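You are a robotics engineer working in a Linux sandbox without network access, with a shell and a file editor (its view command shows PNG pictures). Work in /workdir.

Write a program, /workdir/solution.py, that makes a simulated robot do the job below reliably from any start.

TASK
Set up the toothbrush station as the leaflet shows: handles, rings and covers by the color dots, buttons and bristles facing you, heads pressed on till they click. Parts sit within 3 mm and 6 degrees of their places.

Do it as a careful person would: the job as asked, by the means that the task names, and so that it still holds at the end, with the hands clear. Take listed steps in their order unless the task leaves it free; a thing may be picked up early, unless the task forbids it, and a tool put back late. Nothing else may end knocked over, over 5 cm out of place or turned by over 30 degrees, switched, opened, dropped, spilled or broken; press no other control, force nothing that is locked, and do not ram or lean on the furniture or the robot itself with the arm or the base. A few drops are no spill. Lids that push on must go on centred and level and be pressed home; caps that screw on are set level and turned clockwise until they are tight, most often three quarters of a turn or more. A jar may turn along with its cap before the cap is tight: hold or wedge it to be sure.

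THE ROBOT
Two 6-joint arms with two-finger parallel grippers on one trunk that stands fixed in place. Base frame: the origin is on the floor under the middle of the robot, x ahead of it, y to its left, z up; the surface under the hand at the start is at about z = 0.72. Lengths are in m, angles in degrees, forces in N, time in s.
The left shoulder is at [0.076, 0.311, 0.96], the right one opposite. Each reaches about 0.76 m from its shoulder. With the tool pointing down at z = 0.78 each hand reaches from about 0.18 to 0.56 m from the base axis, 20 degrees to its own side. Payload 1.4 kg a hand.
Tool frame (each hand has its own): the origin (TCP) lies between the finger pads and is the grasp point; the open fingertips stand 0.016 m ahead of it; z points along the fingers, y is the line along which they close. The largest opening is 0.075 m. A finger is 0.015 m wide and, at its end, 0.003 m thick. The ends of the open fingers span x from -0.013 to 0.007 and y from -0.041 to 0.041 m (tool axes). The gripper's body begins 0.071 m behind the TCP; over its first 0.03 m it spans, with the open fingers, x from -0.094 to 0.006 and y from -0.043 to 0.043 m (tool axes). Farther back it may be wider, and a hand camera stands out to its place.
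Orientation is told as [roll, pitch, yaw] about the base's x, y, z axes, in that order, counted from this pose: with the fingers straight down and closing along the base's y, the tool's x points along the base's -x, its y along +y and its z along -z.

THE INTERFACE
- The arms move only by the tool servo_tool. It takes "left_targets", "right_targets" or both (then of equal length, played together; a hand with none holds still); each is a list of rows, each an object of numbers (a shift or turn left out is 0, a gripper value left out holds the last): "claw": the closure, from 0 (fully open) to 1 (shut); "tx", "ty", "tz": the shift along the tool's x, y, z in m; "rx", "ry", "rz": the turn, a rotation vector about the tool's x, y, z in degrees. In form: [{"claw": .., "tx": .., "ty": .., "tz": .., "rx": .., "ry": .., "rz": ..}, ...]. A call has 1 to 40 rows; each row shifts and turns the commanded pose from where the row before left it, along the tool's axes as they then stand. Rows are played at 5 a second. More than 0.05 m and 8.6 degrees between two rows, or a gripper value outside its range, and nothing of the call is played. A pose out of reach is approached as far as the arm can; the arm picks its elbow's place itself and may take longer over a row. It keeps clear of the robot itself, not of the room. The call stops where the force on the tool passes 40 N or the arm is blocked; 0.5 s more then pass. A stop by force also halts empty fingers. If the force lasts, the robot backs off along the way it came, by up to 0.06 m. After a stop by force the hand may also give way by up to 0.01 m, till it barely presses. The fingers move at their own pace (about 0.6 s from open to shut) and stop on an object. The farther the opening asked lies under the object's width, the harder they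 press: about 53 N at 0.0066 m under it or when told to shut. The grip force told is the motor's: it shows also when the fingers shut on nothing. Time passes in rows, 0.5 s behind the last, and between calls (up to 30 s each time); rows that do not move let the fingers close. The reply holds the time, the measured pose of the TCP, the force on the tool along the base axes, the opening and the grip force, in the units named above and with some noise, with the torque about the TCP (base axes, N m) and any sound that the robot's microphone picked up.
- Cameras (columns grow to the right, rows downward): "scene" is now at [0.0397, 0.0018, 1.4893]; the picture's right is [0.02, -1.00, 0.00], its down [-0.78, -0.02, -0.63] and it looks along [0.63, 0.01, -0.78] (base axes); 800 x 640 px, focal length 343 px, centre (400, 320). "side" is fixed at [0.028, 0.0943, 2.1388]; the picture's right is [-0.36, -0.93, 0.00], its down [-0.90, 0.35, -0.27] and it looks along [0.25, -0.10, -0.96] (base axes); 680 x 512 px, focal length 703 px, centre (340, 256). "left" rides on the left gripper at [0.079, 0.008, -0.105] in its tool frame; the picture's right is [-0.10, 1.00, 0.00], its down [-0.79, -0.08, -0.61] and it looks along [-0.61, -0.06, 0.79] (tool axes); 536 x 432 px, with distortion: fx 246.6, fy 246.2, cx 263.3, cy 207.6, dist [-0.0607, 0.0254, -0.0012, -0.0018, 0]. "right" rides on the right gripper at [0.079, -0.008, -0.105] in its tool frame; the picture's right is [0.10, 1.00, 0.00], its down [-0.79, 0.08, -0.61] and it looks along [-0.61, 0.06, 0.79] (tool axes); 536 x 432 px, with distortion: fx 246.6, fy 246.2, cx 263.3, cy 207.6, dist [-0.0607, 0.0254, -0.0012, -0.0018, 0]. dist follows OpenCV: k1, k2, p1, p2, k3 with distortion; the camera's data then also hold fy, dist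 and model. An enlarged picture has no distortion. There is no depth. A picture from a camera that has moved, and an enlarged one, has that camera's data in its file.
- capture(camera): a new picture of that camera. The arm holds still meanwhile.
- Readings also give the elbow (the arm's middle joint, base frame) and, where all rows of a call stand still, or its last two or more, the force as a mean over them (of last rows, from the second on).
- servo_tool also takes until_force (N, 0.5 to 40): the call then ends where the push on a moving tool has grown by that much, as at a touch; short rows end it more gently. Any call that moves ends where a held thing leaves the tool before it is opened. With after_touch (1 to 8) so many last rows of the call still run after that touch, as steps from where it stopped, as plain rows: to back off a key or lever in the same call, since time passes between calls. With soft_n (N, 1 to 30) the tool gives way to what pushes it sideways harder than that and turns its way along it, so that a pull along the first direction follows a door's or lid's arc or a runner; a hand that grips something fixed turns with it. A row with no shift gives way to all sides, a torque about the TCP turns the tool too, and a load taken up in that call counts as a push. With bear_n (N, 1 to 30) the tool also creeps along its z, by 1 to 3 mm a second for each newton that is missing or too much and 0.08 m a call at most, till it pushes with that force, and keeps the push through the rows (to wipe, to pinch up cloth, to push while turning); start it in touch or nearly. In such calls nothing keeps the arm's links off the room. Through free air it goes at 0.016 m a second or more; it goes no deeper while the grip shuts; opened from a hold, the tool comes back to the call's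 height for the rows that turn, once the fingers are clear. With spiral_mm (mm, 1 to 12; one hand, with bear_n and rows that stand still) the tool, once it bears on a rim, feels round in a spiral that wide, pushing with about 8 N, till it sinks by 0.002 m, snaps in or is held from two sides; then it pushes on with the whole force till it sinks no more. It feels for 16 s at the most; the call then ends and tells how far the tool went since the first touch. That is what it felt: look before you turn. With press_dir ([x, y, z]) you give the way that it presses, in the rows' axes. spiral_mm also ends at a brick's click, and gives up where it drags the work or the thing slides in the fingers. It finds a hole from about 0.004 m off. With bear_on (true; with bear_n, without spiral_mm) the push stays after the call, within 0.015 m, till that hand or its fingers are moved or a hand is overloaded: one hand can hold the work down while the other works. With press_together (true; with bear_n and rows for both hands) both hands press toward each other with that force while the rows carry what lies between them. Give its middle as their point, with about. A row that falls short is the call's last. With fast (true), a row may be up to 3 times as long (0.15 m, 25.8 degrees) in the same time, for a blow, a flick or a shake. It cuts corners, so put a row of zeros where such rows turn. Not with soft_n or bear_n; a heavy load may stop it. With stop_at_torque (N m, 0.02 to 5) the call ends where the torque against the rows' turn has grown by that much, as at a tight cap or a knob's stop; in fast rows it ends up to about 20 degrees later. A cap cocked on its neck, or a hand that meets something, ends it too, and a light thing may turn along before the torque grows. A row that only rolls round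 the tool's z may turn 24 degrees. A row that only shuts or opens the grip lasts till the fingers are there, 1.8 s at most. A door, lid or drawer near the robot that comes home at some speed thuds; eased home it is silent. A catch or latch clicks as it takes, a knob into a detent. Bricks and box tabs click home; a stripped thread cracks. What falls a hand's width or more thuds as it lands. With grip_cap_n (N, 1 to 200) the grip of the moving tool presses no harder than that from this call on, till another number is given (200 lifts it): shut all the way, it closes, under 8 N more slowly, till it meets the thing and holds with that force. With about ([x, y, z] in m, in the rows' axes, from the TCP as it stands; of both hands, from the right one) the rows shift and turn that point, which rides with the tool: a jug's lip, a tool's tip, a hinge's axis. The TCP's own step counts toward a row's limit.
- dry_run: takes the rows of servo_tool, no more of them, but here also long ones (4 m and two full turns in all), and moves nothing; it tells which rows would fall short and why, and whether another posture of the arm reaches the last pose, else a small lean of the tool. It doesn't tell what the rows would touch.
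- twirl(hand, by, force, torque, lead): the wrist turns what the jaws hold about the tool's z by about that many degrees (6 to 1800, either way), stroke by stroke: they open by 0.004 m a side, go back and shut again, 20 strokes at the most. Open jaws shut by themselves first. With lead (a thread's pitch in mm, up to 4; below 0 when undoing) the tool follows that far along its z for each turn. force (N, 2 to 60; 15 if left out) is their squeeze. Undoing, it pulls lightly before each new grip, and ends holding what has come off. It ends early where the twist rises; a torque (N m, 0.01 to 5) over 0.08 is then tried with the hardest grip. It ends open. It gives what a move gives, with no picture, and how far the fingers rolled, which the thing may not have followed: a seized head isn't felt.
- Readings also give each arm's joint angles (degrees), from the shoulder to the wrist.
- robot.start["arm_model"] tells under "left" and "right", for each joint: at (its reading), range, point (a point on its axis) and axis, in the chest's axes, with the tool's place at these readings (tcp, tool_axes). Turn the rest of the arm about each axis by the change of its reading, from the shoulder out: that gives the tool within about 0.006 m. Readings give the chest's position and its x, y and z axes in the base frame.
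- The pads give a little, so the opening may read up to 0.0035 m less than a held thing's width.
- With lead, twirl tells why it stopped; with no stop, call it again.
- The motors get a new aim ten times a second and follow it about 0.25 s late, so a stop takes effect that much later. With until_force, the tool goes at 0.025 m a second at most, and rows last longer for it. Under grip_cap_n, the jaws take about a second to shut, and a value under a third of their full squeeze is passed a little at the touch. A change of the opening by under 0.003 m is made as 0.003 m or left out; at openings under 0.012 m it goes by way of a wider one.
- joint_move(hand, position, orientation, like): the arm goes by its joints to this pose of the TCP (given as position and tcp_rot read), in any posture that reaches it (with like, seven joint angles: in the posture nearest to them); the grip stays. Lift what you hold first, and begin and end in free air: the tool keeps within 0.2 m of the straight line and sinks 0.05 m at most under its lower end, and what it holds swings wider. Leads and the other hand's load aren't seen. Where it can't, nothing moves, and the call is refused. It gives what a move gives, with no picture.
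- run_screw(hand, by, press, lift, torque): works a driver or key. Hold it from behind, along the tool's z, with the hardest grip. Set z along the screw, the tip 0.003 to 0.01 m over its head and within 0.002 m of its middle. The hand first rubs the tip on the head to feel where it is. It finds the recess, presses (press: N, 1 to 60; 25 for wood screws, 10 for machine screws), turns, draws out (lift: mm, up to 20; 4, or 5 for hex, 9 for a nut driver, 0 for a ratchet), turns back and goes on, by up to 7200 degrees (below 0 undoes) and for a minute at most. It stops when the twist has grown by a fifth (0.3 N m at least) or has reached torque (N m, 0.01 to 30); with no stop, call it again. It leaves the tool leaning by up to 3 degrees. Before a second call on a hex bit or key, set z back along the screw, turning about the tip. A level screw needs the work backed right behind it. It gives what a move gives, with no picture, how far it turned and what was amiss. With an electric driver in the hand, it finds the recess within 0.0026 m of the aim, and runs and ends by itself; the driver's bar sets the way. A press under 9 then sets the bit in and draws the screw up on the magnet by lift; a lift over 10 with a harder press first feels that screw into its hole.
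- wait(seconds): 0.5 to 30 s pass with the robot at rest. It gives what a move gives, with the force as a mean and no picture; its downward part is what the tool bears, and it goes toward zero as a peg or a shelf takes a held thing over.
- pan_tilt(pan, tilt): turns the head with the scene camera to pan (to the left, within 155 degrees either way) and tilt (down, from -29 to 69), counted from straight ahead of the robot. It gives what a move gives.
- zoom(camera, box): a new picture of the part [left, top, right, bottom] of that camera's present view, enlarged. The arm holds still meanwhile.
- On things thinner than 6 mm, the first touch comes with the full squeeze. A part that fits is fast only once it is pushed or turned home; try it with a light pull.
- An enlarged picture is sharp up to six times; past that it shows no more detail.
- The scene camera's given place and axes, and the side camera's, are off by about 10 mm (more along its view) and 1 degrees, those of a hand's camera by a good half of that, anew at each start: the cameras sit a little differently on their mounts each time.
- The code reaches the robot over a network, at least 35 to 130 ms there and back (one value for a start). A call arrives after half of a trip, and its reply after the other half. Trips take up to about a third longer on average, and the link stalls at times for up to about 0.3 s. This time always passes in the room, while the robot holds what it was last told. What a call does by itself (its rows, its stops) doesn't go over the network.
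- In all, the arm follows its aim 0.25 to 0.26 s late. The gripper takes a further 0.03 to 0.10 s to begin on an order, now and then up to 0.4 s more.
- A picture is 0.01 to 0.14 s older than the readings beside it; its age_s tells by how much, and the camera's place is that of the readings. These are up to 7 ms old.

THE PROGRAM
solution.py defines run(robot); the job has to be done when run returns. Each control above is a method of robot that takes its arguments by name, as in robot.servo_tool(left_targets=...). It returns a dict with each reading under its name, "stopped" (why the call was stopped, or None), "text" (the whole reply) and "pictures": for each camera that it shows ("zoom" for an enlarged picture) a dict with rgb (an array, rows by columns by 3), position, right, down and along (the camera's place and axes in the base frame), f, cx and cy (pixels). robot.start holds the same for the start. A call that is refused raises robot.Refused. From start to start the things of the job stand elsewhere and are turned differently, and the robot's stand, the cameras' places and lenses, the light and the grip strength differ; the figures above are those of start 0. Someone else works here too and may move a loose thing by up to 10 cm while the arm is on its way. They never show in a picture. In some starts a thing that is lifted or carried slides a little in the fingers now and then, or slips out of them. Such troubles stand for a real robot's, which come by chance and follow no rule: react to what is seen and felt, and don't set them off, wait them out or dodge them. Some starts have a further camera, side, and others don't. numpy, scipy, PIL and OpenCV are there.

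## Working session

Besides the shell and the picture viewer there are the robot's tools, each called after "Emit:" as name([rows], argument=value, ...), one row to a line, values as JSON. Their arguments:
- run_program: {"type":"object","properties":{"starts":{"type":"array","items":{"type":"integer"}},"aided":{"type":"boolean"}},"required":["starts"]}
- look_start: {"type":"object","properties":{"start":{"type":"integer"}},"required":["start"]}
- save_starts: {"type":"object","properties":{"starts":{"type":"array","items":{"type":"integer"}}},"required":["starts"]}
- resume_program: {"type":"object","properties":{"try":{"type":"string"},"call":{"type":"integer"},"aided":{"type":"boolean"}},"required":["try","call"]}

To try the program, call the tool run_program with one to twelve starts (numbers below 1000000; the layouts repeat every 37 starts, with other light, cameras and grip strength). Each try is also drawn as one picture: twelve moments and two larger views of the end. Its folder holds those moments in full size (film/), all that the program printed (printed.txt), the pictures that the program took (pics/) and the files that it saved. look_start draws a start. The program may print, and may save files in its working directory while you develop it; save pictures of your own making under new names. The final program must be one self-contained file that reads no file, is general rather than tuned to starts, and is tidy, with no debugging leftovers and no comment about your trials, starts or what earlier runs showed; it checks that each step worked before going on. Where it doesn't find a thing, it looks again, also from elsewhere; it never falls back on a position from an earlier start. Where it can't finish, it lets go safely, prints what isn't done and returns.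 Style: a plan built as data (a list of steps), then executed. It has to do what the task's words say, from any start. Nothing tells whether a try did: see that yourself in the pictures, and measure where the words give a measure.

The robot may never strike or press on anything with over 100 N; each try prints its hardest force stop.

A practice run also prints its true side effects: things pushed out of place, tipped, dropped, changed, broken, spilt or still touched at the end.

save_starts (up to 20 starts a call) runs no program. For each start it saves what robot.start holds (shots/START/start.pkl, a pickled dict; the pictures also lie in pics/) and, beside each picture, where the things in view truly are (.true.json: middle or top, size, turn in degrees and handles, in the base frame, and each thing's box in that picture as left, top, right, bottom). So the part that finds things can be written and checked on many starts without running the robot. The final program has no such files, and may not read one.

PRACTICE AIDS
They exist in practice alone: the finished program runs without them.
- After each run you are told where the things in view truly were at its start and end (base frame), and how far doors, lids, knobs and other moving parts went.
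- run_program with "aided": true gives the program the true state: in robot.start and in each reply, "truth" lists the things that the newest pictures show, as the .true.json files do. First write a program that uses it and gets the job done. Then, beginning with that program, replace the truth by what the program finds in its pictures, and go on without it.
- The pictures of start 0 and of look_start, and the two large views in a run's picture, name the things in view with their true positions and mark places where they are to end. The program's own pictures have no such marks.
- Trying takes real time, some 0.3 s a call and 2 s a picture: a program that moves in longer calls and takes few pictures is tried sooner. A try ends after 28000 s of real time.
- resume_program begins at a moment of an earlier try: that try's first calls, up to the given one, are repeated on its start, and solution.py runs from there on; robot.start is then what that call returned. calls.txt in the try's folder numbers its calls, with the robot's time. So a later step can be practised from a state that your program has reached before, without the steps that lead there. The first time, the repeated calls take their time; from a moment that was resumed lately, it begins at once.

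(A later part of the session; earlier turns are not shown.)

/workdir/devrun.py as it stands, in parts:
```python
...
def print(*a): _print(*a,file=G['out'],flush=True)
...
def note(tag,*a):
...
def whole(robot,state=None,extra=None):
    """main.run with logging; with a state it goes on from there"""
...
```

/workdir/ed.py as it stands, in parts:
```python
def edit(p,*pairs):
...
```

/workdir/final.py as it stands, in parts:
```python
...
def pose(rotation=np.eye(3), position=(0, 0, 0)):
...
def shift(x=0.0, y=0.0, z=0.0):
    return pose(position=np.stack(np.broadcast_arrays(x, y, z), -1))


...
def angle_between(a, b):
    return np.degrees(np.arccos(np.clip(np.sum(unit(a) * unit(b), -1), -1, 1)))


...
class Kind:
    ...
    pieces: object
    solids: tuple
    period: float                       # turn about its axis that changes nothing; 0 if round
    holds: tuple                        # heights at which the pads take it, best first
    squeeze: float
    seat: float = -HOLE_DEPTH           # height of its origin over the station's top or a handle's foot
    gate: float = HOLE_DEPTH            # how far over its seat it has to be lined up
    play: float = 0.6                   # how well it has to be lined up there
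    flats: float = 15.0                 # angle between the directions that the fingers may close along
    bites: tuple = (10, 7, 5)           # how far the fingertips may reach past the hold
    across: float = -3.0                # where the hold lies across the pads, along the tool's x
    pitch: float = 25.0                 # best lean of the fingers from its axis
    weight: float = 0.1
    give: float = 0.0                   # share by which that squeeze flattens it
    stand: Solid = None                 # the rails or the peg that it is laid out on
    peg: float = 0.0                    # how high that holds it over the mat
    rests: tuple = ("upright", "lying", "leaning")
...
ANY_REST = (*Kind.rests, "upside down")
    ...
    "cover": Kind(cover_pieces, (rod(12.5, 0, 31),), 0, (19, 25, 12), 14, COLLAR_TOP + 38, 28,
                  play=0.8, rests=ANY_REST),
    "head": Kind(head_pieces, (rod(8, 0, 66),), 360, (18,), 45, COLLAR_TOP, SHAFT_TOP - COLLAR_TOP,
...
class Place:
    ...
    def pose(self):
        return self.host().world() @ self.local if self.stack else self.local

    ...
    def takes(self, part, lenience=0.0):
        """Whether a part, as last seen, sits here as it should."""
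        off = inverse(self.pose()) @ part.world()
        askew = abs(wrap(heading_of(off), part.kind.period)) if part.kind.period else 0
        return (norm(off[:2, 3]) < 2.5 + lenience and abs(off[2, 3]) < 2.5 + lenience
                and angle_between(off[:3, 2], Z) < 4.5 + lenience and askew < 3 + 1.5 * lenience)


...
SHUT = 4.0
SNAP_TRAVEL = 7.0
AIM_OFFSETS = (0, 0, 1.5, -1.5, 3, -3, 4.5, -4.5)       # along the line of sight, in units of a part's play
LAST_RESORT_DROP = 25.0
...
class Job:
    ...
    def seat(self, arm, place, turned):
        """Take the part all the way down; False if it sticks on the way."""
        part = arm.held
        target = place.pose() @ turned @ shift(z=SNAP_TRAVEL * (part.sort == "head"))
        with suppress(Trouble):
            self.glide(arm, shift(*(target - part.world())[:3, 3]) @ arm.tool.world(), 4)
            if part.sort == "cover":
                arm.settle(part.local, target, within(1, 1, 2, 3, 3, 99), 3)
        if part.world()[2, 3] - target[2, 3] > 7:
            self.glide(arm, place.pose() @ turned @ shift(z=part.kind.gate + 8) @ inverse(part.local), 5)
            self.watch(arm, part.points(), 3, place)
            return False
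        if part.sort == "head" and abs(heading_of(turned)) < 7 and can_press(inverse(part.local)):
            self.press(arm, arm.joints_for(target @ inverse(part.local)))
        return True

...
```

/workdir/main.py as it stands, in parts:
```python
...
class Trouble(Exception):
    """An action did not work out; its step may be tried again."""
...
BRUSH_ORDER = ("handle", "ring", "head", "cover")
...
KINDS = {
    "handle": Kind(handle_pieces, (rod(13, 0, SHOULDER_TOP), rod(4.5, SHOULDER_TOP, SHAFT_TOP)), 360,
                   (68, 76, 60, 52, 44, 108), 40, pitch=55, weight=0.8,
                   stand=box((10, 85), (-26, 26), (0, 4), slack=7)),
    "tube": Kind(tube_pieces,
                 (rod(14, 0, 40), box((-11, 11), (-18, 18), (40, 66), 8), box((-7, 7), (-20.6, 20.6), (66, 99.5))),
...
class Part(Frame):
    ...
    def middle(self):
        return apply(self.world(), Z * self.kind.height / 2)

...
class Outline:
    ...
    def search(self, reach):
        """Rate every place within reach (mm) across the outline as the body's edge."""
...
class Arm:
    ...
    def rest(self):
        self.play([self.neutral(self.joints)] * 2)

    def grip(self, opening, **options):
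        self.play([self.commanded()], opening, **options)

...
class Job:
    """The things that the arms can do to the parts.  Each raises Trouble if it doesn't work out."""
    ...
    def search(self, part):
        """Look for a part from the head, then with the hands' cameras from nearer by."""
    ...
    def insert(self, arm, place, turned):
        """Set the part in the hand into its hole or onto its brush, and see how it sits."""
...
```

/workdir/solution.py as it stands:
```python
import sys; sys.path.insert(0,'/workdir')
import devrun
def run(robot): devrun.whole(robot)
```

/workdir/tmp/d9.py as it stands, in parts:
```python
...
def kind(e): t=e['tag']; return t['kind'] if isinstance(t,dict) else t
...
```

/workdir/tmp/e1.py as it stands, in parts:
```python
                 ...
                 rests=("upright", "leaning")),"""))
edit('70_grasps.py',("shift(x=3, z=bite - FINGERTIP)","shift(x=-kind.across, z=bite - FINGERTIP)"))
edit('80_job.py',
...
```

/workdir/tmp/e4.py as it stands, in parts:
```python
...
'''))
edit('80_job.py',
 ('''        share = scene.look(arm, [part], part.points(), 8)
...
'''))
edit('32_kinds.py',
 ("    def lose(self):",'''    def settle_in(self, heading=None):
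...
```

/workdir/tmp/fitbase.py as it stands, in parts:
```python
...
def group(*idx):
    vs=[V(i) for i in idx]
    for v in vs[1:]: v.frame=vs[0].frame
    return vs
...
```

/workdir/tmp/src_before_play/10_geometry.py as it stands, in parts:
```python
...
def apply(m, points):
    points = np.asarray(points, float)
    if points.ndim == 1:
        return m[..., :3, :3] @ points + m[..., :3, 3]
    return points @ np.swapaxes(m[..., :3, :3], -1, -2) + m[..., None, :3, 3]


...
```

```bash
cd /workdir && python - <<'E'
import glob,re,numpy as np,collections
R=collections.defaultdict(list)
for d in sorted(glob.glob('runs/02[5-9]*/log.txt')+glob.glob('runs/03*/log.txt')):
    for l in open(d):
        k=re.search(r'(review|placed) (?:\w+ )?(cover|floss|tube|cup|timer) ([\d.]+ )?\[(.*?)\]',l)
        if k:
            v=np.array(k.group(4).split(),float); R[k.group(1),k.group(2)].append((np.hypot(v[3],v[4]),np.hypot(v[0],v[1]),v[2],d[5:-8],l[:5]))
for k,v in sorted(R.items()):
    t=np.array([x[:3] for x in v]); print(k,len(v),'tilt pct',np.percentile(t[:,0],[50,90,95,99]).round(1),'off',np.percentile(t[:,1],[50,90,99]).round(1),'z',np.percentile(t[:,2],[1,50,99]).round(1))
    print('    ',[(round(x[0],1),x[3],x[4].strip()) for x in sorted(v,reverse=True)[:7]])
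E
grep -n -E "green cover|pink cover" runs/032_start139/log.txt | grep -v "look" | cut -c1-200 | tail -32
```

```text
('placed', 'cover') 94 tilt pct [0.4 0.8 1.2 4.4] off [0.7 1.2 1.9] z [-0.6  0.3  2.2]
     [(np.float64(12.9), '028_start44', '654'), (np.float64(3.8), '032_start139', '907'), (np.float64(1.9), '026_start50', '771'), (np.float64(1.9), '032_start139', '815'), (np.float64(1.3), '028_start24', '637'), (np.float64(1.2), '026_start50', '693'), (np.float64(1.0), '027_start21', '726')]
('placed', 'cup') 23 tilt pct [0.4 0.6 0.7 0.7] off [0.4 0.7 0.9] z [-0.5 -0.3  0.1]
     [(np.float64(0.7), '028_start24', '887'), (np.float64(0.7), '026_start16', '1130'), (np.float64(0.6), '026_start15', '1091'), (np.float64(0.6), '026_start17', '922'), (np.float64(0.5), '027_start20', '898'), (np.float64(0.5), '027_start23', '1042'), (np.float64(0.5), '032_start88', '937')]
('placed', 'floss') 23 tilt pct [1.2 1.6 1.9 2. ] off [0.5 0.8 0.9] z [-0.7 -0.1  0.2]
     [(np.float64(2.0), '028_start62', '829'), (np.float64(1.9), '032_start28', '943'), (np.float64(1.6), '026_start50', '864'), (np.float64(1.6), '028_start60', '766'), (np.float64(1.5), '026_start19', '871'), (np.float64(1.4), '027_start21', '805'), (np.float64(1.2), '028_start55', '837')]
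('placed', 'timer') 24 tilt pct [0.2 0.6 0.8 2.1] off [0.4 0.7 2.5] z [-0.3  0.   0.4]
     [(np.float64(2.5), '028_start44', '1151'), (np.float64(0.8), '028_start41', '909'), (np.float64(0.6), '027_start23', '1076'), (np.float64(0.5), '027_start21', '923'), (np.float64(0.4), '028_start55', '954'), (np.float64(0.4), '026_start18', '1253'), (np.float64(0.4), '032_start92', '964')]
('placed', 'tube') 26 tilt pct [0.9 2.3 2.7 3.3] off [0.4 0.9 1.7] z [-0.5 -0.1  0.8]
     [(np.float64(3.5), '026_start50', '1205'), (np.float64(2.7), '026_start19', '1098'), (np.float64(2.7), '026_start19', '909'), (np.float64(1.8), '032_start88', '870'), (np.float64(1.7), '027_start21', '839'), (np.float64(1.6), '032_start14', '836'), (np.float64(1.6), '028_start24', '850')]
('review', 'cover') 196 tilt pct [0.5 0.9 1.  4.7] off [0.7 1.3 1.7] z [-0.3  0.2  0.9]
     [(np.float64(5.7), '026_start50', '1297'), (np.float64(5.4), '032_start139', '1114'), (np.float64(4.7), '032_start139', '954'), (np.float64(4.2), '026_start50', '815'), (np.float64(2.9), '032_start139', '1112'), (np.float64(2.8), '032_start139', '952'), (np.float64(1.1), '026_start50', '813')]
('review', 'cup') 24 tilt pct [0.3 0.5 0.6 0.6] off [0.5 0.6 0.7] z [-1.  -0.6 -0.3]
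     [(np.float64(0.6), '026_start16', '1182'), (np.float64(0.6), '027_start21', '936'), (np.float64(0.5), '032_start28', '1083'), (np.float64(0.4), '026_start17', '977'), (np.float64(0.4), '026_start50', '1348'), (np.float64(0.4), '026_start50', '1301'), (np.float64(0.4), '027_start22', '994')]
('review', 'floss') 24 tilt pct [1.7 3.9 4.3 4.8] off [0.8 1.6 1.9] z [-0.2  0.1  0.6]
     [(np.float64(4.9), '026_start50', '1346'), (np.float64(4.3), '028_start60', '884'), (np.float64(4.2), '026_start50', '1299'), (np.float64(3.0), '028_start62', '948'), (np.float64(3.0), '027_start22', '992'), (np.float64(2.7), '026_start15', '1140'), (np.float64(2.6), '027_start20', '950')]
('review', 'timer') 24 tilt pct [1.3 1.8 2.  2. ] off [1.1 1.8 2. ] z [-0.4 -0.2  0.1]
     [(np.float64(2.0), '026_start18', '1267'), (np.float64(2.0), '026_start19', '1196'), (np.float64(1.8), '026_start50', '1349'), (np.float64(1.7), '026_start50', '1302'), (np.float64(1.7), '027_start25', '996'), (np.float64(1.6), '028_start62', '951'), (np.float64(1.4), '027_start23', '1090')]
('review', 'tube') 24 tilt pct [0.3 1.3 1.5 2.4] off [0.4 0.8 1.2] z [-0.2  0.   0.2]
     [(np.float64(2.7), '026_start18', '1265'), (np.float64(1.5), '026_start50', '1300'), (np.float64(1.4), '026_start50', '1347'), (np.float64(1.0), '026_start17', '976'), (np.float64(0.6), '026_start16', '1181'), (np.float64(0.5), '032_start88', '987'), (np.float64(0.5), '026_start19', '1194')]
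3:  15    12s base [457.0 -62.8 766.0  0.0  0.0 -0.2] parts tube [10, 167, 20]; cup [144, -47, -7]; floss [120, 117, -5]; timer [-28, -181, 5]; blue cover [194, -370, -14]; green cover [118, 299, -15]
613: 777   962s == saved pink cover
614: 779   962s GRASP pink cover left cost 14.5 pitch 60 side -15 z 15 open 39  cpu 66
621: 789   979s gripped pink cover 24.2 15.8
623: 791   981s put pink cover 2.9 home [30.0 -31.0 144.5] 0.0
628: 796   992s aim pink cover 0 [0.0 0.0 0.0 0.0 0.0 0.0] [-9.4 3.3 -0.0]
636: 804   997s lined up pink cover [0.4 -0.5 5.5 0.3 -0.5 -0.1]
638: 807   999s lowered pink cover [0.1 -0.3 -4.1 0.9 0.2 -0.2]
641: 809  1003s seated pink cover [-0.3 0.4 0.4 0.8 0.3 -0.1] [0.0, -0.2, 0.1]
643: 815  1009s placed pink cover [0.2 0.1 0.3 -0.5 -1.8 0.0]
685: 863  1068s == saved green cover
686: 865  1068s GRASP green cover left cost 3.1 pitch 40 side -0 z 27 open 39  cpu 72
695: 878  1093s gripped green cover 24.2 15.0
697: 880  1095s put green cover 1.7 home [30.0 31.0 144.5] -30.0
703: 886  1103s aim green cover 0 [0.0 0.0 0.0 0.0 0.0 0.0] [-9.1 0.5 4.0]
713: 896  1112s lined up green cover [-0.0 -0.5 4.1 0.0 0.4 -0.4]
715: 899  1114s lowered green cover [-0.9 -0.3 -5.9 0.2 1.3 -0.4]
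718: 901  1119s seated green cover [0.4 0.3 2.4 0.2 0.9 -0.2] [0.2, 0.7, -0.3]
720: 907  1124s placed green cover [1.0  0.1 -0.8  1.5 -3.5 -30.2]
763: 952  1178s review pink cover 98.5 [0.3 0.2 -0.1 0.2 -2.8 0.1]
765: 954  1178s review green cover 95.5 [0.9 -0.2 -0.2  1.0 -4.6 -30.2]
896:1112  1375s review pink cover 97.0 [0.2 0.2 0.0 0.2 -2.9 0.0]
898:1114  1375s review green cover 98.5 [1.1 -0.3 -0.1  1.1 -5.3 -30.2]
904:FINAL purple case z765 y180 t0; blue cover z922 y229 t0; green cover z922 y83 t6; pink cover z923 y-6 t4; yellow cover z923 y30 t0; teal cup z764 y-62 t0; blue handle z813 y3 t0; green handle z813
```

```bash
cd /workdir && grep -n -A8 "^def to_twist" src/10_geometry.py; python - <<'E'
import glob,re,numpy as np,collections
R=collections.defaultdict(list)
for d in sorted(glob.glob('runs/02[5-9]*/log.txt')+glob.glob('runs/03*/log.txt')):
    for l in open(d):
        k=re.search(r'(review|placed) (?:\w+ )?(cover) ([\d.]+ )?\[(.*?)\]',l)
        if k:
            v=np.array(k.group(4).split(),float); R[k.group(1)].append(v)
from scipy.spatial.transform import Rotation as Ro
np.set_printoptions(precision=1,suppress=True,linewidth=200)
for k,v in R.items():
    v=np.array(v); ax=Ro.from_rotvec(np.radians(v[:,3:])).apply([0,0,1]); tilt=np.degrees(np.arccos(ax[:,2])); top=v[:,:3]+ax*28
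    ok=tilt<1.5
    print(k,'x',np.percentile(top[ok,0],[0,2,10,50,90,98,100]),'y',np.percentile(top[ok,1],[0,2,10,50,90,98,100]),'tilt max',np.sort(tilt[ok])[-5:])
    print(np.c_[top[~ok],np.degrees(ax[~ok,:2])])
E
grep -n -E "placed.*cover|seated.*cover|review.*cover" runs/026_start50/log.txt | cut -c1-150
```

```text
69:def to_twist(m):
70-    r = m[:3, :3]
71-    vector = np.array([r[2, 1] - r[1, 2], r[0, 2] - r[2, 0], r[1, 0] - r[0, 1]]) / 2
72-    sine, cosine = norm(vector), (np.trace(r) - 1) / 2
73-    if cosine < -0.9:
74-        vector = cv2.Rodrigues(r.copy())[0][:, 0]
75-    elif sine > 1e-12:
76-        vector *= np.arctan2(sine, cosine) / sine
77-    return np.r_[m[:3, 3], np.degrees(vector)]
placed x [-0.9 -0.8 -0.4  0.3  0.9  1.2  1.7] y [-1.5 -1.4 -1.  -0.1  0.8  1.2  1.6] tilt max [0.9 1.  1.  1.2 1.3]
[[ -0.4   0.2  28.7  -1.9  -0.4]
 [ -4.    0.4  28.2 -11.9  -0.8]
 [ -0.7   0.3  28.3  -1.8   0.5]
 [ -0.8  -0.2  27.1  -3.7  -0.5]]
review x [-0.6 -0.6 -0.2  0.4  1.2  1.5  1.7] y [-1.4 -1.1 -0.9 -0.1  0.9  1.5  1.9] tilt max [1.  1.  1.  1.1 1.1]
[[-1.3  0.6 27.6 -4.2 -0. ]
 [-1.2  0.4 27.6 -5.7 -0.1]
 [-1.1  0.1 27.9 -2.8 -0.2]
 [-1.4 -0.1 27.7 -4.6  0.2]
 [-1.2  0.1 28.  -2.9 -0.2]
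 [-1.5 -0.1 27.8 -5.3  0.3]]
512: 687   859s seated pink cover [1.2 -0.3 0.2 0.3 0.4 -0.6] [0.1, -0.7, -1.3]
514: 693   864s placed pink cover [-0.3 -0.7 0.3 0.1 1.2 -0.7]
542: 725   910s seated blue cover [0.1 -0.9 -0.3 0.6 0.5 1.1] [-2.2, -2.4, -2.4]
544: 731   915s placed blue cover [0.2 0.4 0.7 -0.3 0.1 76.1]
573: 765   959s seated green cover [0.4 -0.0 1.3 0.6 0.9 -0.7] [-5.3, 3.9, -2.7]
575: 771   964s placed green cover [0.5 0.4 0.7 0.2 -1.9 14.4]
600: 800  1002s seated yellow cover [-0.1 -0.2 0.0 0.4 1.2 0.0] [-0.2, 0.3, -0.2]
602: 806  1007s placed yellow cover [0.1 -0.2 0.1 0.0 0.2 30.0]
614: 813  1012s review pink cover 100.0 [-0.0 -0.7 0.3 0.1 1.1 -0.7]
615: 814  1012s review blue cover 98.4 [-0.9 -0.0 -0.2 0.3 0.5 76.1]
616: 815  1012s review green cover 85.2 [0.8 0.6 -0.3 -0.5 -4.2 14.3]
617: 816  1012s review yellow cover 96.7 [0.5 0.2 0.1 0.5 0.5 30.0]
984:1295  1515s review pink cover 100.0 [0.1 -0.9 0.2 0.2 0.8 -0.7]
985:1296  1515s review blue cover 95.2 [-0.8 -0.2 -0.1 0.5 0.7 76.1]
986:1297  1515s review green cover 93.3 [1.6 0.5 -0.3 -0.6 -5.7 14.3]
987:1298  1515s review yellow cover 96.7 [0.9 -0.1 -0.2 0.5 0.6 30.0]
1015:1329  1547s seated green cover [0.1 0.2 0.7 -0.0 1.2 -0.2] [0.0, -1.1, -1.0]
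1017:1335  1552s placed green cover [0.8 0.7 0.6 0.0 -0.2 29.8]
1028:1342  1558s review pink cover 98.4 [0.1 -0.9 0.1 0.3 0.9 -0.7]
1029:1343  1558s review blue cover 93.5 [-0.8 -0.1 -0.1 0.4 0.6 76.1]
1030:1344  1558s review green cover 85.5 [-0.1 1.0 -0.1 -0.0 -0.1 29.8]
1031:1345  1558s review yellow cover 100.0 [1.1 -0.1 -0.6 0.7 0.8 30.0]
```

```bash
cd /workdir && python - <<'E'
from ed import edit
edit('32_kinds.py',
 ("""    flats: float = 15.0 ""","""    lean: float = 4.5                   # how far it may seem to lean in its place
    flats: float = 15.0 """),
 ("""                  play=0.8, rests=ANY_REST),""","""                  play=0.8, lean=2, rests=ANY_REST),"""))
edit('70_grasps.py',
 ("""angle_between(off[:3, 2], Z) < 4.5 + lenience and askew""","""angle_between(off[:3, 2], Z) < part.kind.lean * (1 + lenience / 4) and askew"""))
edit('80_job.py',
 ("""SNAP_TRAVEL = 7.0
""","""# A head is lowered to where its snap begins; a cover keeps off the side of the bristles, where it would tip.
SEATING = {"head": shift(z=7), "cover": shift(0.6)}
"""),
 ("""        target = place.pose() @ turned @ shift(z=SNAP_TRAVEL * (part.sort == "head"))""",
  """        target = place.pose() @ SEATING.get(part.sort, np.eye(4)) @ turned"""))
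E
grep -n "SNAP_TRAVEL" src/*.py; grep -n "^def shift" src/10_geometry.py; python build.py; awk 'length>120' final.py; cat src/50_arm.py | sed -n '/^class Arm/,$p'
```

```text
41:def shift(x=0.0, y=0.0, z=0.0):
class Arm:
    """Where an arm truly is, as far as pictures have shown, and how to make it go elsewhere."""

    def __init__(self, robot, name):
        self.robot, self.name, self.side = robot, name, SIDES[name]
        self.base = np.eye(4)
        self.error, self.covariance = np.zeros(len(ERROR_SIZES)), np.diag(ERROR_SIZES ** 2)
        self.lag, self.pulse_lag = np.zeros((2, 6)), np.array([-PULSE_EXTRA, PULSE_EXTRA])
        self.links = [Frame(pieces=pieces) for pieces in link_pieces()]
        self.tool = self.links[-1]
        self.fingers = [Frame(parent=self.tool, pieces=finger_pieces(side)) for side in (1, -1)]
        self.link_bunches = {link: in_bunches(balls) for link, balls in link_balls(self.side).items()}
        self.finger_bunches = [in_bunches(finger_balls(side)) for side in (1, -1)]
        self.held, self.way_back, self.sounds = None, None, []
        self.command = tool_reading(robot.start, name)
        self.joints = solve_joints(self.side, self.command)
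        self.absorb(robot.start)
        self.lens = robot.capture(camera=name)["pictures"][name]
        self.camera = Frame(inverse(self.reading) @ camera_pose(self.lens), self.tool)

    def links_at(self, joints, error=None):
        error = self.error if error is None else error
        base = from_twist(error[:6]) @ self.base
        return [base @ link for link in link_poses(self.side, joints + error[6:12] + error[PASSING])]

    def tool_at(self, joints, error=None):
        return self.links_at(joints, error)[-1]

    def joints_for(self, tool):
        base = from_twist(self.error[:6]) @ self.base
        return solve_joints(self.side, inverse(base) @ tool) - self.error[6:12] - self.error[PASSING]

    def error_slope(self):
        back = inverse(self.tool_at(self.joints))
        return np.array([to_twist(back @ self.tool_at(self.joints, self.error + step)) * 100
                         for step in np.eye(len(self.error)) / 100]).T

    def refresh(self):
        for frame, link in zip(self.links, self.links_at(self.joints)):
            frame.local = link
        for finger, side in zip(self.fingers, (1, -1)):
            finger.local = shift(y=side * self.opening / 2)
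        slope = self.error_slope()
        self.tool.covariance = slope @ self.covariance @ slope.T

    def absorb(self, reply):
        """Take in new readings; the farther the arm went, the less its passing errors are known."""
        self.reply = reply
        self.sounds.append(reply.get("heard") or "")
        self.reading = tool_reading(reply, self.name)
        self.opening = 1000 * reply[self.name + "_grip_width"]
        before, self.joints = self.joints, solve_joints(self.side, self.reading)
        kept = np.ones(len(self.error))
        kept[PASSING] = np.exp(-0.01 - span(before, self.joints) / 500)
        self.error = self.error * kept
        self.covariance = self.covariance * np.outer(kept, kept) + np.diag((1 - kept ** 2) * ERROR_SIZES ** 2)
        self.refresh()

    def distrust(self):
        """Allow for passing errors several times as large as usual."""
        self.covariance[PASSING, PASSING] += np.diag((4 * ERROR_SIZES[PASSING]) ** 2)
        self.refresh()

    def learn(self):
        """Take what a fit has found out about the tool's pose into the arm's errors."""
        slope = self.error_slope()
        before = slope @ self.covariance @ slope.T
        gain = self.covariance @ slope.T @ np.linalg.inv(before)
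        for _ in range(3):
            self.error = self.error + gain @ to_twist(inverse(self.tool_at(self.joints)) @ self.tool.local)
        self.covariance = self.covariance - gain @ (before - self.tool.covariance) @ gain.T
        self.refresh()

    def rows_to(self, targets):
        rows, last = [], self.command
        for target in targets:
            step = to_twist(inverse(last) @ target)
            count = int(max(norm(step[:3]) / ROW_SHIFT, norm(step[3:]) / ROW_TURN)) + 1
            stops = [between(last, target, share) for share in np.linspace(0, 1, count + 1)]
            for start, end in zip(stops, stops[1:]):
                values = to_twist(inverse(start) @ end) / (1000, 1000, 1000, 1, 1, 1)
                rows.append((dict(zip(("tx", "ty", "tz", "rx", "ry", "rz"), values.tolist())), end))
            last = target
        return rows

    def play(self, commands, opening=None, **options):
        """Send a list of joint commands, one for each row."""
        rows = self.rows_to(link_poses(self.side, commands)[-1])
        if opening is not None:
            rows[0][0]["claw"] = float(np.clip(1 - opening / WIDEST, 0, 1))
        calls = -(-len(rows) // ROWS_PER_CALL)
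        for indices in np.array_split(np.arange(len(rows)), calls):
            try:
                reply = self.robot.servo_tool(**{self.name + "_targets": [rows[i][0] for i in indices]}, **options)
                self.command = rows[indices[-1]][1]
                self.absorb(reply)
                reasons = [reply["stopped"]] + [reply[key] for key in reply if "out of reach" in key]
            except self.robot.Refused as refusal:
                reasons = [f"refused, {refusal}"]
            if any(reasons):
                self.relax()
                raise Trouble(f"the {self.name} arm stopped: {next(filter(None, reasons))}")

    def relax(self, stopped=True):
        """Command the arm to be where it is.  A stop has done nearly that, should this be refused."""
        here = self.reading
        if stopped:
            self.command = here
        keys = ("position", "tcp_rot", "joint angles")
        position, orientation, like = (self.reply[f"{self.name}_{key}"] for key in keys)
        with suppress(self.robot.Refused):
            self.absorb(self.robot.joint_move(hand=self.name, position=position, orientation=orientation, like=like))
            self.command = here

    def commanded(self):
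        return solve_joints(self.side, self.command)

    def levers(self, joints, point):
        """How far a point of the tool rises for a radian of each joint."""
        tools = link_poses(self.side, joints[..., None, :] + np.eye(7, 6) / 100)[-1]
        heights = apply(tools, point)[..., 2]
        return np.degrees(heights[..., :6] - heights[..., 6:]) * 100

    def band(self, joints):
        """The least and the greatest lead of their commands at which the joints stand still."""
        levers = self.levers(joints, HAND_WEIGHT_AT)
        middle, half = SAG_PER_LEVER * levers, FRICTION + FRICTION_PER_LEVER * abs(levers)
        if self.held is not None:
            centre = apply(self.held.local, Z * self.held.kind.height / 2)
            middle += self.held.kind.weight * self.levers(joints, centre) / STIFFNESS
        return np.array([middle - half + self.lag[0], middle + half + self.lag[1]])

    def neutral(self, joints):
        return joints + self.band(joints).mean(0)

    def rest(self):
        self.play([self.neutral(self.joints)] * 2)

    def grip(self, opening, **options):
        self.play([self.commanded()], opening, **options)

    def follow(self, path, free=False):
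        """Go through postures, one a row, leading each joint by as much as it trails.

        How much that is, is learned from the moves that end in free air.
        """
        steps = np.diff(np.vstack([self.joints, path]), axis=0)
        forward, band = (1 + np.tanh(steps / 0.04)) / 2, self.band(path)
        leading = path + band[0] * (1 - forward) + band[1] * forward
        commands = np.vstack([leading, leading[-1], self.neutral(path[-1])])
        self.play(np.where(steps.any(0), commands, self.commanded()))
        note("data", "follow", self, steps[-4:], leading[-1], path[-1], free)
        sure = free & (abs(steps[-4:].sum(0)) > 1.2)
        for way, moved in enumerate((steps[-1] < -0.1, steps[-1] > 0.1)):
            self.lag[way] += 0.15 * (sure & moved) * np.clip(path[-1] - self.joints, -0.4, 0.4)

    def nudge(self, change):
        """Move some joints by up to a degree, by a pulse of their command."""
        before, chosen, ways = self.joints, change != 0, ((change > 0).astype(int), np.arange(6))
        pulse = before + (self.band(before) + self.pulse_lag)[ways] + change / PULSE_SHARE
        after = self.neutral(before + change)
        self.play(np.where(chosen, [pulse, after, after], self.commanded()))
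        note("data", "nudge", self, before, pulse, change)
        self.pulse_lag[ways] += chosen * np.clip(0.35 * (before + change - self.joints) / PULSE_SHARE, -0.25, 0.25)
        self.pulse_lag = np.clip(self.pulse_lag, -1.5, 1.5)

    def motions(self, local):
        """The twist of a frame on the tool, in its own axes, for a degree of each joint."""
        back, moved = inverse(self.tool_at(self.joints) @ local), self.tool_at(self.joints + np.eye(6) / 100)
        return np.array([to_twist(back @ tool @ local) * 100 for tool in moved]).T

    def settle(self, local, goal, weights, rounds=6):
        """Bring a frame on the tool to a goal, by nudging the joints that spoil least.

        The weights (6x6) turn the frame's offset from the goal into errors that may be up to 1.
        Returns how many nudges it took.
        """
        for done in range(rounds):
            errors = weights @ to_twist(inverse(goal) @ self.tool.world() @ local)
            slope, options = weights @ self.motions(local), []
            for chosen in product((0, 1), repeat=6):
                columns = slope * chosen
                change = -np.linalg.solve(columns.T @ columns + 0.2 * np.eye(6), columns.T @ errors)
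                left = np.r_[errors + slope @ change, 0.4 * change, (columns * PULSE_SCATTER).ravel()]
                options.append((left @ left + 0.03 * sum(chosen), change))
            expected, change = min(options, key=lambda option: option[0])
            note("settle", errors, change)
            if errors @ errors < max(1, 1.25 * expected):
                return done
            self.nudge(change / max(1, abs(change).max()))
        return rounds

    def sink(self, local, level):
        """Lower a frame on the tool to a level by the shoulder alone, which keeps it on a known arc."""
        for extra in (0.1, 0.4, 0.7):
            missing = (self.tool.world() @ local)[2, 3] - level
            if missing > 1.2:
                change = extra - missing / np.radians(self.levers(self.joints, local[:3, 3])[1])
                self.follow(self.joints + np.outer(np.linspace(0, change, 4)[1:], np.eye(6)[1]))

    def pushing(self, joints, local, force):
        """The command that makes a frame on the tool, in a posture, push along its own -z with a force."""
        lead = -(1 + HIDDEN_GIVE) * force * np.degrees(self.motions(local)[2]) / STIFFNESS
        low, high = self.band(joints)
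        return joints + (low + high) / 2 + (high - low) / 2 * np.tanh(2 * lead) + lead

    def load(self):
        if self.held is not None:
            return in_bunches(np.vstack([solid.moved(self.held.local).balls() for solid in self.held.solids]))

    def gaps(self, joints, solids, opening=None, load=None):
        """How near the arm, and what it carries (bunches in the tool's frame), come to the solids."""
        links = self.links_at(np.nan_to_num(joints))
        half = np.asarray(self.opening if opening is None else opening) / 2
        placed = [(links[link], bunches) for link, bunches in self.link_bunches.items()]
        placed += [(links[-1] @ shift(y=side * half), bunches) for side, bunches in zip((1, -1), self.finger_bunches)]
        if load is not None:
            placed.append((links[-1], load))
        return clearance(placed, solids)

    def sight(self, tools, solids):
        """How near the solids come to the camera's line of sight to the fingers, for poses of the tool."""
        eye = self.camera.local[:3, 3]
        return clearance([(tools, in_bunches(ball_row(0.2 * eye, 0.85 * eye, 6)))], solids)

    def trunk(self):
        """The robot's own body, as this arm has to keep clear of it."""
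        solids = [box((-300, 162), (-424, 424), (500, 853), slack=-5), box((-300, 30), (-70, 70), (850, 1600))]
        solids += [rod(62, 850, 1000).moved(shift(62, 300 * side)) for side in (1, -1)]
        return [solid.moved(from_twist(self.error[:6]) @ self.base) for solid in solids]

    def solids(self):
        """The arm as an obstacle for the other one."""
        boxes = [(link, *np.c_[piece.points.min(0), piece.points.max(0)])
                 for link in self.links for piece in link.pieces]
        boxes += [(self.tool, (-70, 8), (-60, 60), (-62, 16)), (self.tool, (66, 110), (-28, 28), (-142, -98))]
        return [box(xs, ys, zs, slack=-8).moved(link.world()) for link, xs, ys, zs in boxes]
```

```bash
cd /workdir && cat > tmp/solution_drops.py <<'E'
import sys; sys.path.insert(0,'/workdir')
import devrun
from devrun import *
def run(robot):
    rng=np.random.default_rng(int(abs(sum(robot.start['left_position'])*1e4+sum(robot.start['right_position'])*1e6)))
    sorts=list(rng.permutation(list(KINDS))[:4])
    todo={s:[int(rng.integers(4)) if s in BRUSH_ORDER else 0, float(rng.choice([0,rng.uniform(0.05,0.4),rng.uniform(0.4,1)]))] for s in sorts}
    hover=Job.hover
    def dropping(job,arm,place,turned):
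        part=arm.held; t=todo.get(part.sort)
        if t:
            t[0]-=1
            if t[0]==-1:
                def follow(path,free=False):
                    del arm.follow
                    n=int(len(path)*t[1])
                    if n: arm.follow(path[:n])
                    w=arm.opening; arm.grip(min(75,w+10)); arm.rest(); arm.grip(0); arm.rest()
                    note('trouble',Trouble(f'DROPPED {part} at {part.middle().round()} share {t[1]:.2f}'))
                    raise Trouble('the held thing left the tool')
                arm.follow=follow
        try: hover(job,arm,place,turned)
        finally: arm.__dict__.pop('follow',None)
    Job.hover=dropping
    devrun.whole(robot)
E
cp tmp/solution_drops.py solution.py; python -c "import solution"
```

```text
(no output)
```

Emit:
run_program(starts=[74,76,78,80,83,86], aided=true)

```text
start 74: the program ran to its end; ended at 1745 s after 1371 calls; force stops 0; side effects: none; picture: runs/033_start74/film.png
truly, at the start (base frame, m): blue toothbrush handle middle [0.4, -0.294, 0.745], turned -90.0 degrees; blue name ring middle [0.579, 0.16, 0.743], turned -90.0 degrees; blue bristle cover middle [0.572, -0.335, 0.747], turned 139.0 degrees; green toothbrush handle middle [0.401, 0.321, 0.745], turned -90.0 degrees; green name ring middle [0.579, -0.252, 0.743], turned -90.0 degrees; green bristle cover middle [0.532, 0.291, 0.747], turned 0.0 degrees; pink toothbrush handle middle [0.401, 0.256, 0.745], turned -90.0 degrees; pink name ring middle [0.579, -0.2, 0.743], turned -90.0 degrees; pink bristle cover middle [0.572, 0.325, 0.747], turned -90.0 degrees; yellow toothbrush handle middle [0.4, -0.36, 0.745], turned -90.0 degrees; yellow name ring middle [0.579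, 0.212, 0.743], turned -90.0 degrees; yellow bristle cover middle [0.517, -0.315, 0.747], turned -90.0 degrees; small toothpaste tube middle [0.346, 0.191, 0.781], turned -169.0 degrees; purple floss case middle [0.531, -0.022, 0.757], turned -96.0 degrees; red sand timer middle [0.383, -0.213, 0.767], turned -122.0 degrees; teal rinse cup middle [0.578, -0.133, 0.756], turned -176.0 degrees
truly, at the end (base frame, m): blue toothbrush handle middle [0.437, 0.074, 0.813], turned -89.0 degrees; blue name ring middle [0.437, 0.073, 0.865], turned -119.0 degrees; blue bristle cover middle [0.438, 0.074, 0.922], turned -159.0 degrees; green toothbrush handle middle [0.437, 0.011, 0.813], turned -86.0 degrees; green name ring middle [0.436, 0.011, 0.865], turned -38.0 degrees; green bristle cover middle [0.437, 0.01, 0.923], turned -77.0 degrees; pink toothbrush handle middle [0.437, -0.051, 0.813], turned -90.0 degrees; pink name ring middle [0.437, -0.051, 0.865], turned -45.0 degrees; pink bristle cover middle [0.437, -0.051, 0.923], turned -165.0 degrees; yellow toothbrush handle middle [0.438, -0.113, 0.813], turned -89.0 degrees; yellow name ring middle [0.438, -0.113, 0.865], turned -37.0 degrees; yellow bristle cover middle [0.438, -0.113, 0.924], turned -43.0 degrees; small toothpaste tube middle [0.371, 0.075, 0.789], turned -90.0 degrees; purple floss case middle [0.372, 0.01, 0.765], turned -90.0 degrees; red sand timer middle [0.371, -0.054, 0.775], turned -43.0 degrees; teal rinse cup middle [0.371, -0.113, 0.764], turned 170.0 degrees
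The station is set up.

start 76: the program ran to its end; ended at 1830 s after 1322 calls; force stops 1, the hardest at 40 N; side effects: none; picture: runs/033_start76/film.png
truly, at the start (base frame, m): blue toothbrush handle middle [0.35, -0.294, 0.745], turned -90.0 degrees; blue name ring middle [0.529, 0.16, 0.743], turned -90.0 degrees; blue bristle cover middle [0.502, -0.388, 0.747], turned -169.0 degrees; green toothbrush handle middle [0.351, 0.321, 0.745], turned -90.0 degrees; green name ring middle [0.529, -0.252, 0.743], turned -90.0 degrees; green bristle cover middle [0.467, 0.275, 0.747], turned -90.0 degrees; pink toothbrush handle middle [0.351, 0.256, 0.745], turned -90.0 degrees; pink name ring middle [0.529, -0.2, 0.743], turned -90.0 degrees; pink bristle cover middle [0.537, 0.299, 0.747], turned 68.0 degrees; yellow toothbrush handle middle [0.35, -0.36, 0.745], turned -90.0 degrees; yellow name ring middle [0.529, 0.212, 0.743], turned -90.0 degrees; yellow bristle cover middle [0.467, -0.315, 0.747], turned -90.0 degrees; small toothpaste tube middle [0.279, 0.197, 0.781], turned -147.0 degrees; purple floss case middle [0.517, 0.003, 0.757], turned -102.0 degrees; red sand timer middle [0.377, -0.204, 0.767], turned 97.0 degrees; teal rinse cup middle [0.309, -0.202, 0.756], turned 95.0 degrees
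truly, at the end (base frame, m): blue toothbrush handle middle [0.386, 0.073, 0.813], turned -90.0 degrees; blue name ring middle [0.387, 0.072, 0.865], turned -118.0 degrees; blue bristle cover middle [0.387, 0.074, 0.923], turned -94.0 degrees; green toothbrush handle middle [0.387, 0.01, 0.813], turned -90.0 degrees; green name ring middle [0.387, 0.01, 0.865], turned -45.0 degrees; green bristle cover middle [0.387, 0.011, 0.923], turned -164.0 degrees; pink toothbrush handle middle [0.387, -0.052, 0.813], turned -89.0 degrees; pink name ring middle [0.388, -0.051, 0.865], turned -68.0 degrees; pink bristle cover middle [0.536, 0.299, 0.747], turned 64.0 degrees; yellow toothbrush handle middle [0.387, -0.113, 0.813], turned -89.0 degrees; yellow name ring middle [0.386, -0.113, 0.865], turned -148.0 degrees; yellow bristle cover middle [0.387, -0.112, 0.923], turned -60.0 degrees; small toothpaste tube middle [0.32, 0.075, 0.789], turned 89.0 degrees; purple floss case middle [0.321, 0.01, 0.765], turned -89.0 degrees; red sand timer middle [0.321, -0.054, 0.775], turned -59.0 degrees; teal rinse cup middle [0.321, -0.113, 0.764], turned 125.0 degrees
Not in place: the pink cover, the pink head.

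start 78: the program ran to its end; ended at 1760 s after 1295 calls; force stops 0; side effects: none; picture: runs/033_start78/film.png
truly, at the start (base frame, m): blue toothbrush handle middle [0.4, -0.294, 0.745], turned -90.0 degrees; blue name ring middle [0.579, 0.16, 0.743], turned -90.0 degrees; blue bristle cover middle [0.549, -0.369, 0.747], turned 38.0 degrees; green toothbrush handle middle [0.401, 0.321, 0.745], turned -90.0 degrees; green name ring middle [0.579, -0.252, 0.743], turned -90.0 degrees; green bristle cover middle [0.52, 0.293, 0.747], turned 7.0 degrees; pink toothbrush handle middle [0.401, 0.256, 0.745], turned -90.0 degrees; pink name ring middle [0.579, -0.2, 0.743], turned -90.0 degrees; pink bristle cover middle [0.563, 0.4, 0.732], turned -180.0 degrees; yellow toothbrush handle middle [0.4, -0.361, 0.745], turned -90.0 degrees; yellow name ring middle [0.579, 0.212, 0.743], turned -90.0 degrees; yellow bristle cover middle [0.517, -0.315, 0.747], turned -90.0 degrees; small toothpaste tube middle [0.439, 0.175, 0.781], turned 165.0 degrees; purple floss case middle [0.453, -0.19, 0.757], turned 123.0 degrees; red sand timer middle [0.353, -0.238, 0.767], turned 148.0 degrees; teal rinse cup middle [0.522, -0.017, 0.756], turned 59.0 degrees
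truly, at the end (base frame, m): blue toothbrush handle middle [0.437, 0.073, 0.813], turned -89.0 degrees; blue name ring middle [0.437, 0.073, 0.865], turned -140.0 degrees; blue bristle cover middle [0.438, 0.073, 0.922], turned 114.0 degrees; green toothbrush handle middle [0.437, 0.011, 0.813], turned -88.0 degrees; green name ring middle [0.437, 0.01, 0.865], turned -52.0 degrees; green bristle cover middle [0.437, 0.011, 0.922], turned -66.0 degrees; pink toothbrush handle middle [0.437, -0.052, 0.813], turned -90.0 degrees; pink name ring middle [0.437, -0.052, 0.865], turned -75.0 degrees; pink bristle cover middle [0.437, -0.051, 0.922], turned 13.0 degrees; yellow toothbrush handle middle [0.436, -0.113, 0.813], turned -89.0 degrees; yellow name ring middle [0.436, -0.113, 0.865], turned -116.0 degrees; yellow bristle cover middle [0.436, -0.114, 0.923], turned -53.0 degrees; small toothpaste tube middle [0.371, 0.075, 0.789], turned -89.0 degrees; purple floss case middle [0.371, 0.01, 0.765], turned 90.0 degrees; red sand timer middle [0.371, -0.054, 0.775], turned 177.0 degrees; teal rinse cup middle [0.372, -0.113, 0.764], turned -14.0 degrees
The station is set up.

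start 80: the program ran to its end; ended at 1418 s after 1147 calls; force stops 0; side effects: none; picture: runs/033_start80/film.png
truly, at the start (base frame, m): blue toothbrush handle middle [0.4, -0.244, 0.745], turned -90.0 degrees; blue name ring middle [0.579, 0.21, 0.743], turned -90.0 degrees; blue bristle cover middle [0.597, -0.289, 0.747], turned -35.0 degrees; green toothbrush handle middle [0.401, 0.371, 0.745], turned -90.0 degrees; green name ring middle [0.579, -0.202, 0.743], turned -90.0 degrees; green bristle cover middle [0.517, 0.325, 0.747], turned -90.0 degrees; pink toothbrush handle middle [0.401, 0.306, 0.745], turned -90.0 degrees; pink name ring middle [0.579, -0.15, 0.743], turned -90.0 degrees; pink bristle cover middle [0.558, 0.345, 0.747], turned -73.0 degrees; yellow toothbrush handle middle [0.4, -0.311, 0.745], turned -90.0 degrees; yellow name ring middle [0.579, 0.262, 0.743], turned -90.0 degrees; yellow bristle cover middle [0.512, -0.248, 0.747], turned 8.0 degrees; small toothpaste tube middle [0.456, 0.237, 0.781], turned 168.0 degrees; purple floss case middle [0.576, 0.023, 0.757], turned -33.0 degrees; red sand timer middle [0.454, -0.176, 0.767], turned -14.0 degrees; teal rinse cup middle [0.595, -0.049, 0.756], turned -54.0 degrees
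truly, at the end (base frame, m): blue toothbrush handle middle [0.437, 0.123, 0.813], turned -91.0 degrees; blue name ring middle [0.437, 0.123, 0.865], turned -60.0 degrees; blue bristle cover middle [0.437, 0.123, 0.923], turned 24.0 degrees; green toothbrush handle middle [0.437, 0.061, 0.813], turned -89.0 degrees; green name ring middle [0.437, 0.061, 0.865], turned -40.0 degrees; green bristle cover middle [0.438, 0.06, 0.923], turned -149.0 degrees; pink toothbrush handle middle [0.437, -0.002, 0.813], turned -90.0 degrees; pink name ring middle [0.437, -0.001, 0.865], turned -44.0 degrees; pink bristle cover middle [0.437, -0.002, 0.923], turned -149.0 degrees; yellow toothbrush handle middle [0.437, -0.063, 0.813], turned -90.0 degrees; yellow name ring middle [0.437, -0.063, 0.865], turned -144.0 degrees; yellow bristle cover middle [0.437, -0.063, 0.923], turned 40.0 degrees; small toothpaste tube middle [0.371, 0.126, 0.789], turned -89.0 degrees; purple floss case middle [0.371, 0.06, 0.765], turned -90.0 degrees; red sand timer middle [0.371, -0.004, 0.775], turned -14.0 degrees; teal rinse cup middle [0.37, -0.063, 0.764], turned -100.0 degrees
The station is set up.

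start 83: the program ran to its end; ended at 3681 s after 3359 calls; force stops 0; side effects: none; picture: runs/033_start83/film.png
truly, at the start (base frame, m): blue toothbrush handle middle [0.4, -0.244, 0.745], turned -90.0 degrees; blue name ring middle [0.579, 0.21, 0.743], turned -90.0 degrees; blue bristle cover middle [0.58, -0.335, 0.747], turned -147.0 degrees; green toothbrush handle middle [0.401, 0.371, 0.745], turned -90.0 degrees; green name ring middle [0.579, -0.202, 0.743], turned -90.0 degrees; green bristle cover middle [0.517, 0.325, 0.747], turned -90.0 degrees; pink toothbrush handle middle [0.401, 0.306, 0.745], turned -90.0 degrees; pink name ring middle [0.579, -0.15, 0.743], turned -90.0 degrees; pink bristle cover middle [0.541, 0.379, 0.747], turned -90.0 degrees; yellow toothbrush handle middle [0.4, -0.31, 0.745], turned -90.0 degrees; yellow name ring middle [0.579, 0.262, 0.743], turned -90.0 degrees; yellow bristle cover middle [0.561, -0.252, 0.747], turned 162.0 degrees; small toothpaste tube middle [0.325, 0.22, 0.781], turned 130.0 degrees; purple floss case middle [0.529, 0.121, 0.757], turned 0.0 degrees; red sand timer middle [0.584, -0.07, 0.767], turned 149.0 degrees; teal rinse cup middle [0.52, 0.052, 0.756], turned 70.0 degrees
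truly, at the end (base frame, m): 
Not in place: the yellow cover.

start 86: the program ran to its end; ended at 1418 s after 1153 calls; force stops 0; side effects: none; picture: runs/033_start86/film.png
truly, at the start (base frame, m): blue toothbrush handle middle [0.35, -0.144, 0.745], turned -90.0 degrees; blue name ring middle [0.529, 0.31, 0.743], turned -90.0 degrees; blue bristle cover middle [0.509, -0.189, 0.747], turned 78.0 degrees; green toothbrush handle middle [0.351, 0.471, 0.745], turned -90.0 degrees; green name ring middle [0.529, -0.102, 0.743], turned -90.0 degrees; green bristle cover middle [0.512, 0.445, 0.747], turned -159.0 degrees; pink toothbrush handle middle [0.351, 0.406, 0.745], turned -90.0 degrees; pink name ring middle [0.529, -0.05, 0.743], turned -90.0 degrees; pink bristle cover middle [0.585, 0.462, 0.732], turned -90.0 degrees; yellow toothbrush handle middle [0.35, -0.211, 0.745], turned -90.0 degrees; yellow name ring middle [0.529, 0.362, 0.743], turned -90.0 degrees; yellow bristle cover middle [0.467, -0.165, 0.747], turned -90.0 degrees; small toothpaste tube middle [0.374, 0.34, 0.781], turned -117.0 degrees; purple floss case middle [0.47, 0.087, 0.757], turned -102.0 degrees; red sand timer middle [0.266, 0.122, 0.767], turned -90.0 degrees; teal rinse cup middle [0.538, 0.029, 0.756], turned -38.0 degrees
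truly, at the end (base frame, m): blue toothbrush handle middle [0.387, 0.223, 0.813], turned -91.0 degrees; blue name ring middle [0.387, 0.223, 0.865], turned -88.0 degrees; blue bristle cover middle [0.388, 0.223, 0.922], turned -158.0 degrees; green toothbrush handle middle [0.387, 0.161, 0.813], turned -91.0 degrees; green name ring middle [0.387, 0.161, 0.865], turned -45.0 degrees; green bristle cover middle [0.387, 0.16, 0.923], turned 128.0 degrees; pink toothbrush handle middle [0.387, 0.099, 0.813], turned -90.0 degrees; pink name ring middle [0.386, 0.099, 0.865], turned -24.0 degrees; pink bristle cover middle [0.387, 0.099, 0.922], turned -76.0 degrees; yellow toothbrush handle middle [0.387, 0.037, 0.813], turned -89.0 degrees; yellow name ring middle [0.387, 0.038, 0.865], turned -165.0 degrees; yellow bristle cover middle [0.387, 0.037, 0.923], turned -59.0 degrees; small toothpaste tube middle [0.32, 0.225, 0.789], turned -92.0 degrees; purple floss case middle [0.32, 0.159, 0.765], turned -90.0 degrees; red sand timer middle [0.321, 0.096, 0.775], turned -120.0 degrees; teal rinse cup middle [0.321, 0.037, 0.764], turned -8.0 degrees
The station is set up.
```

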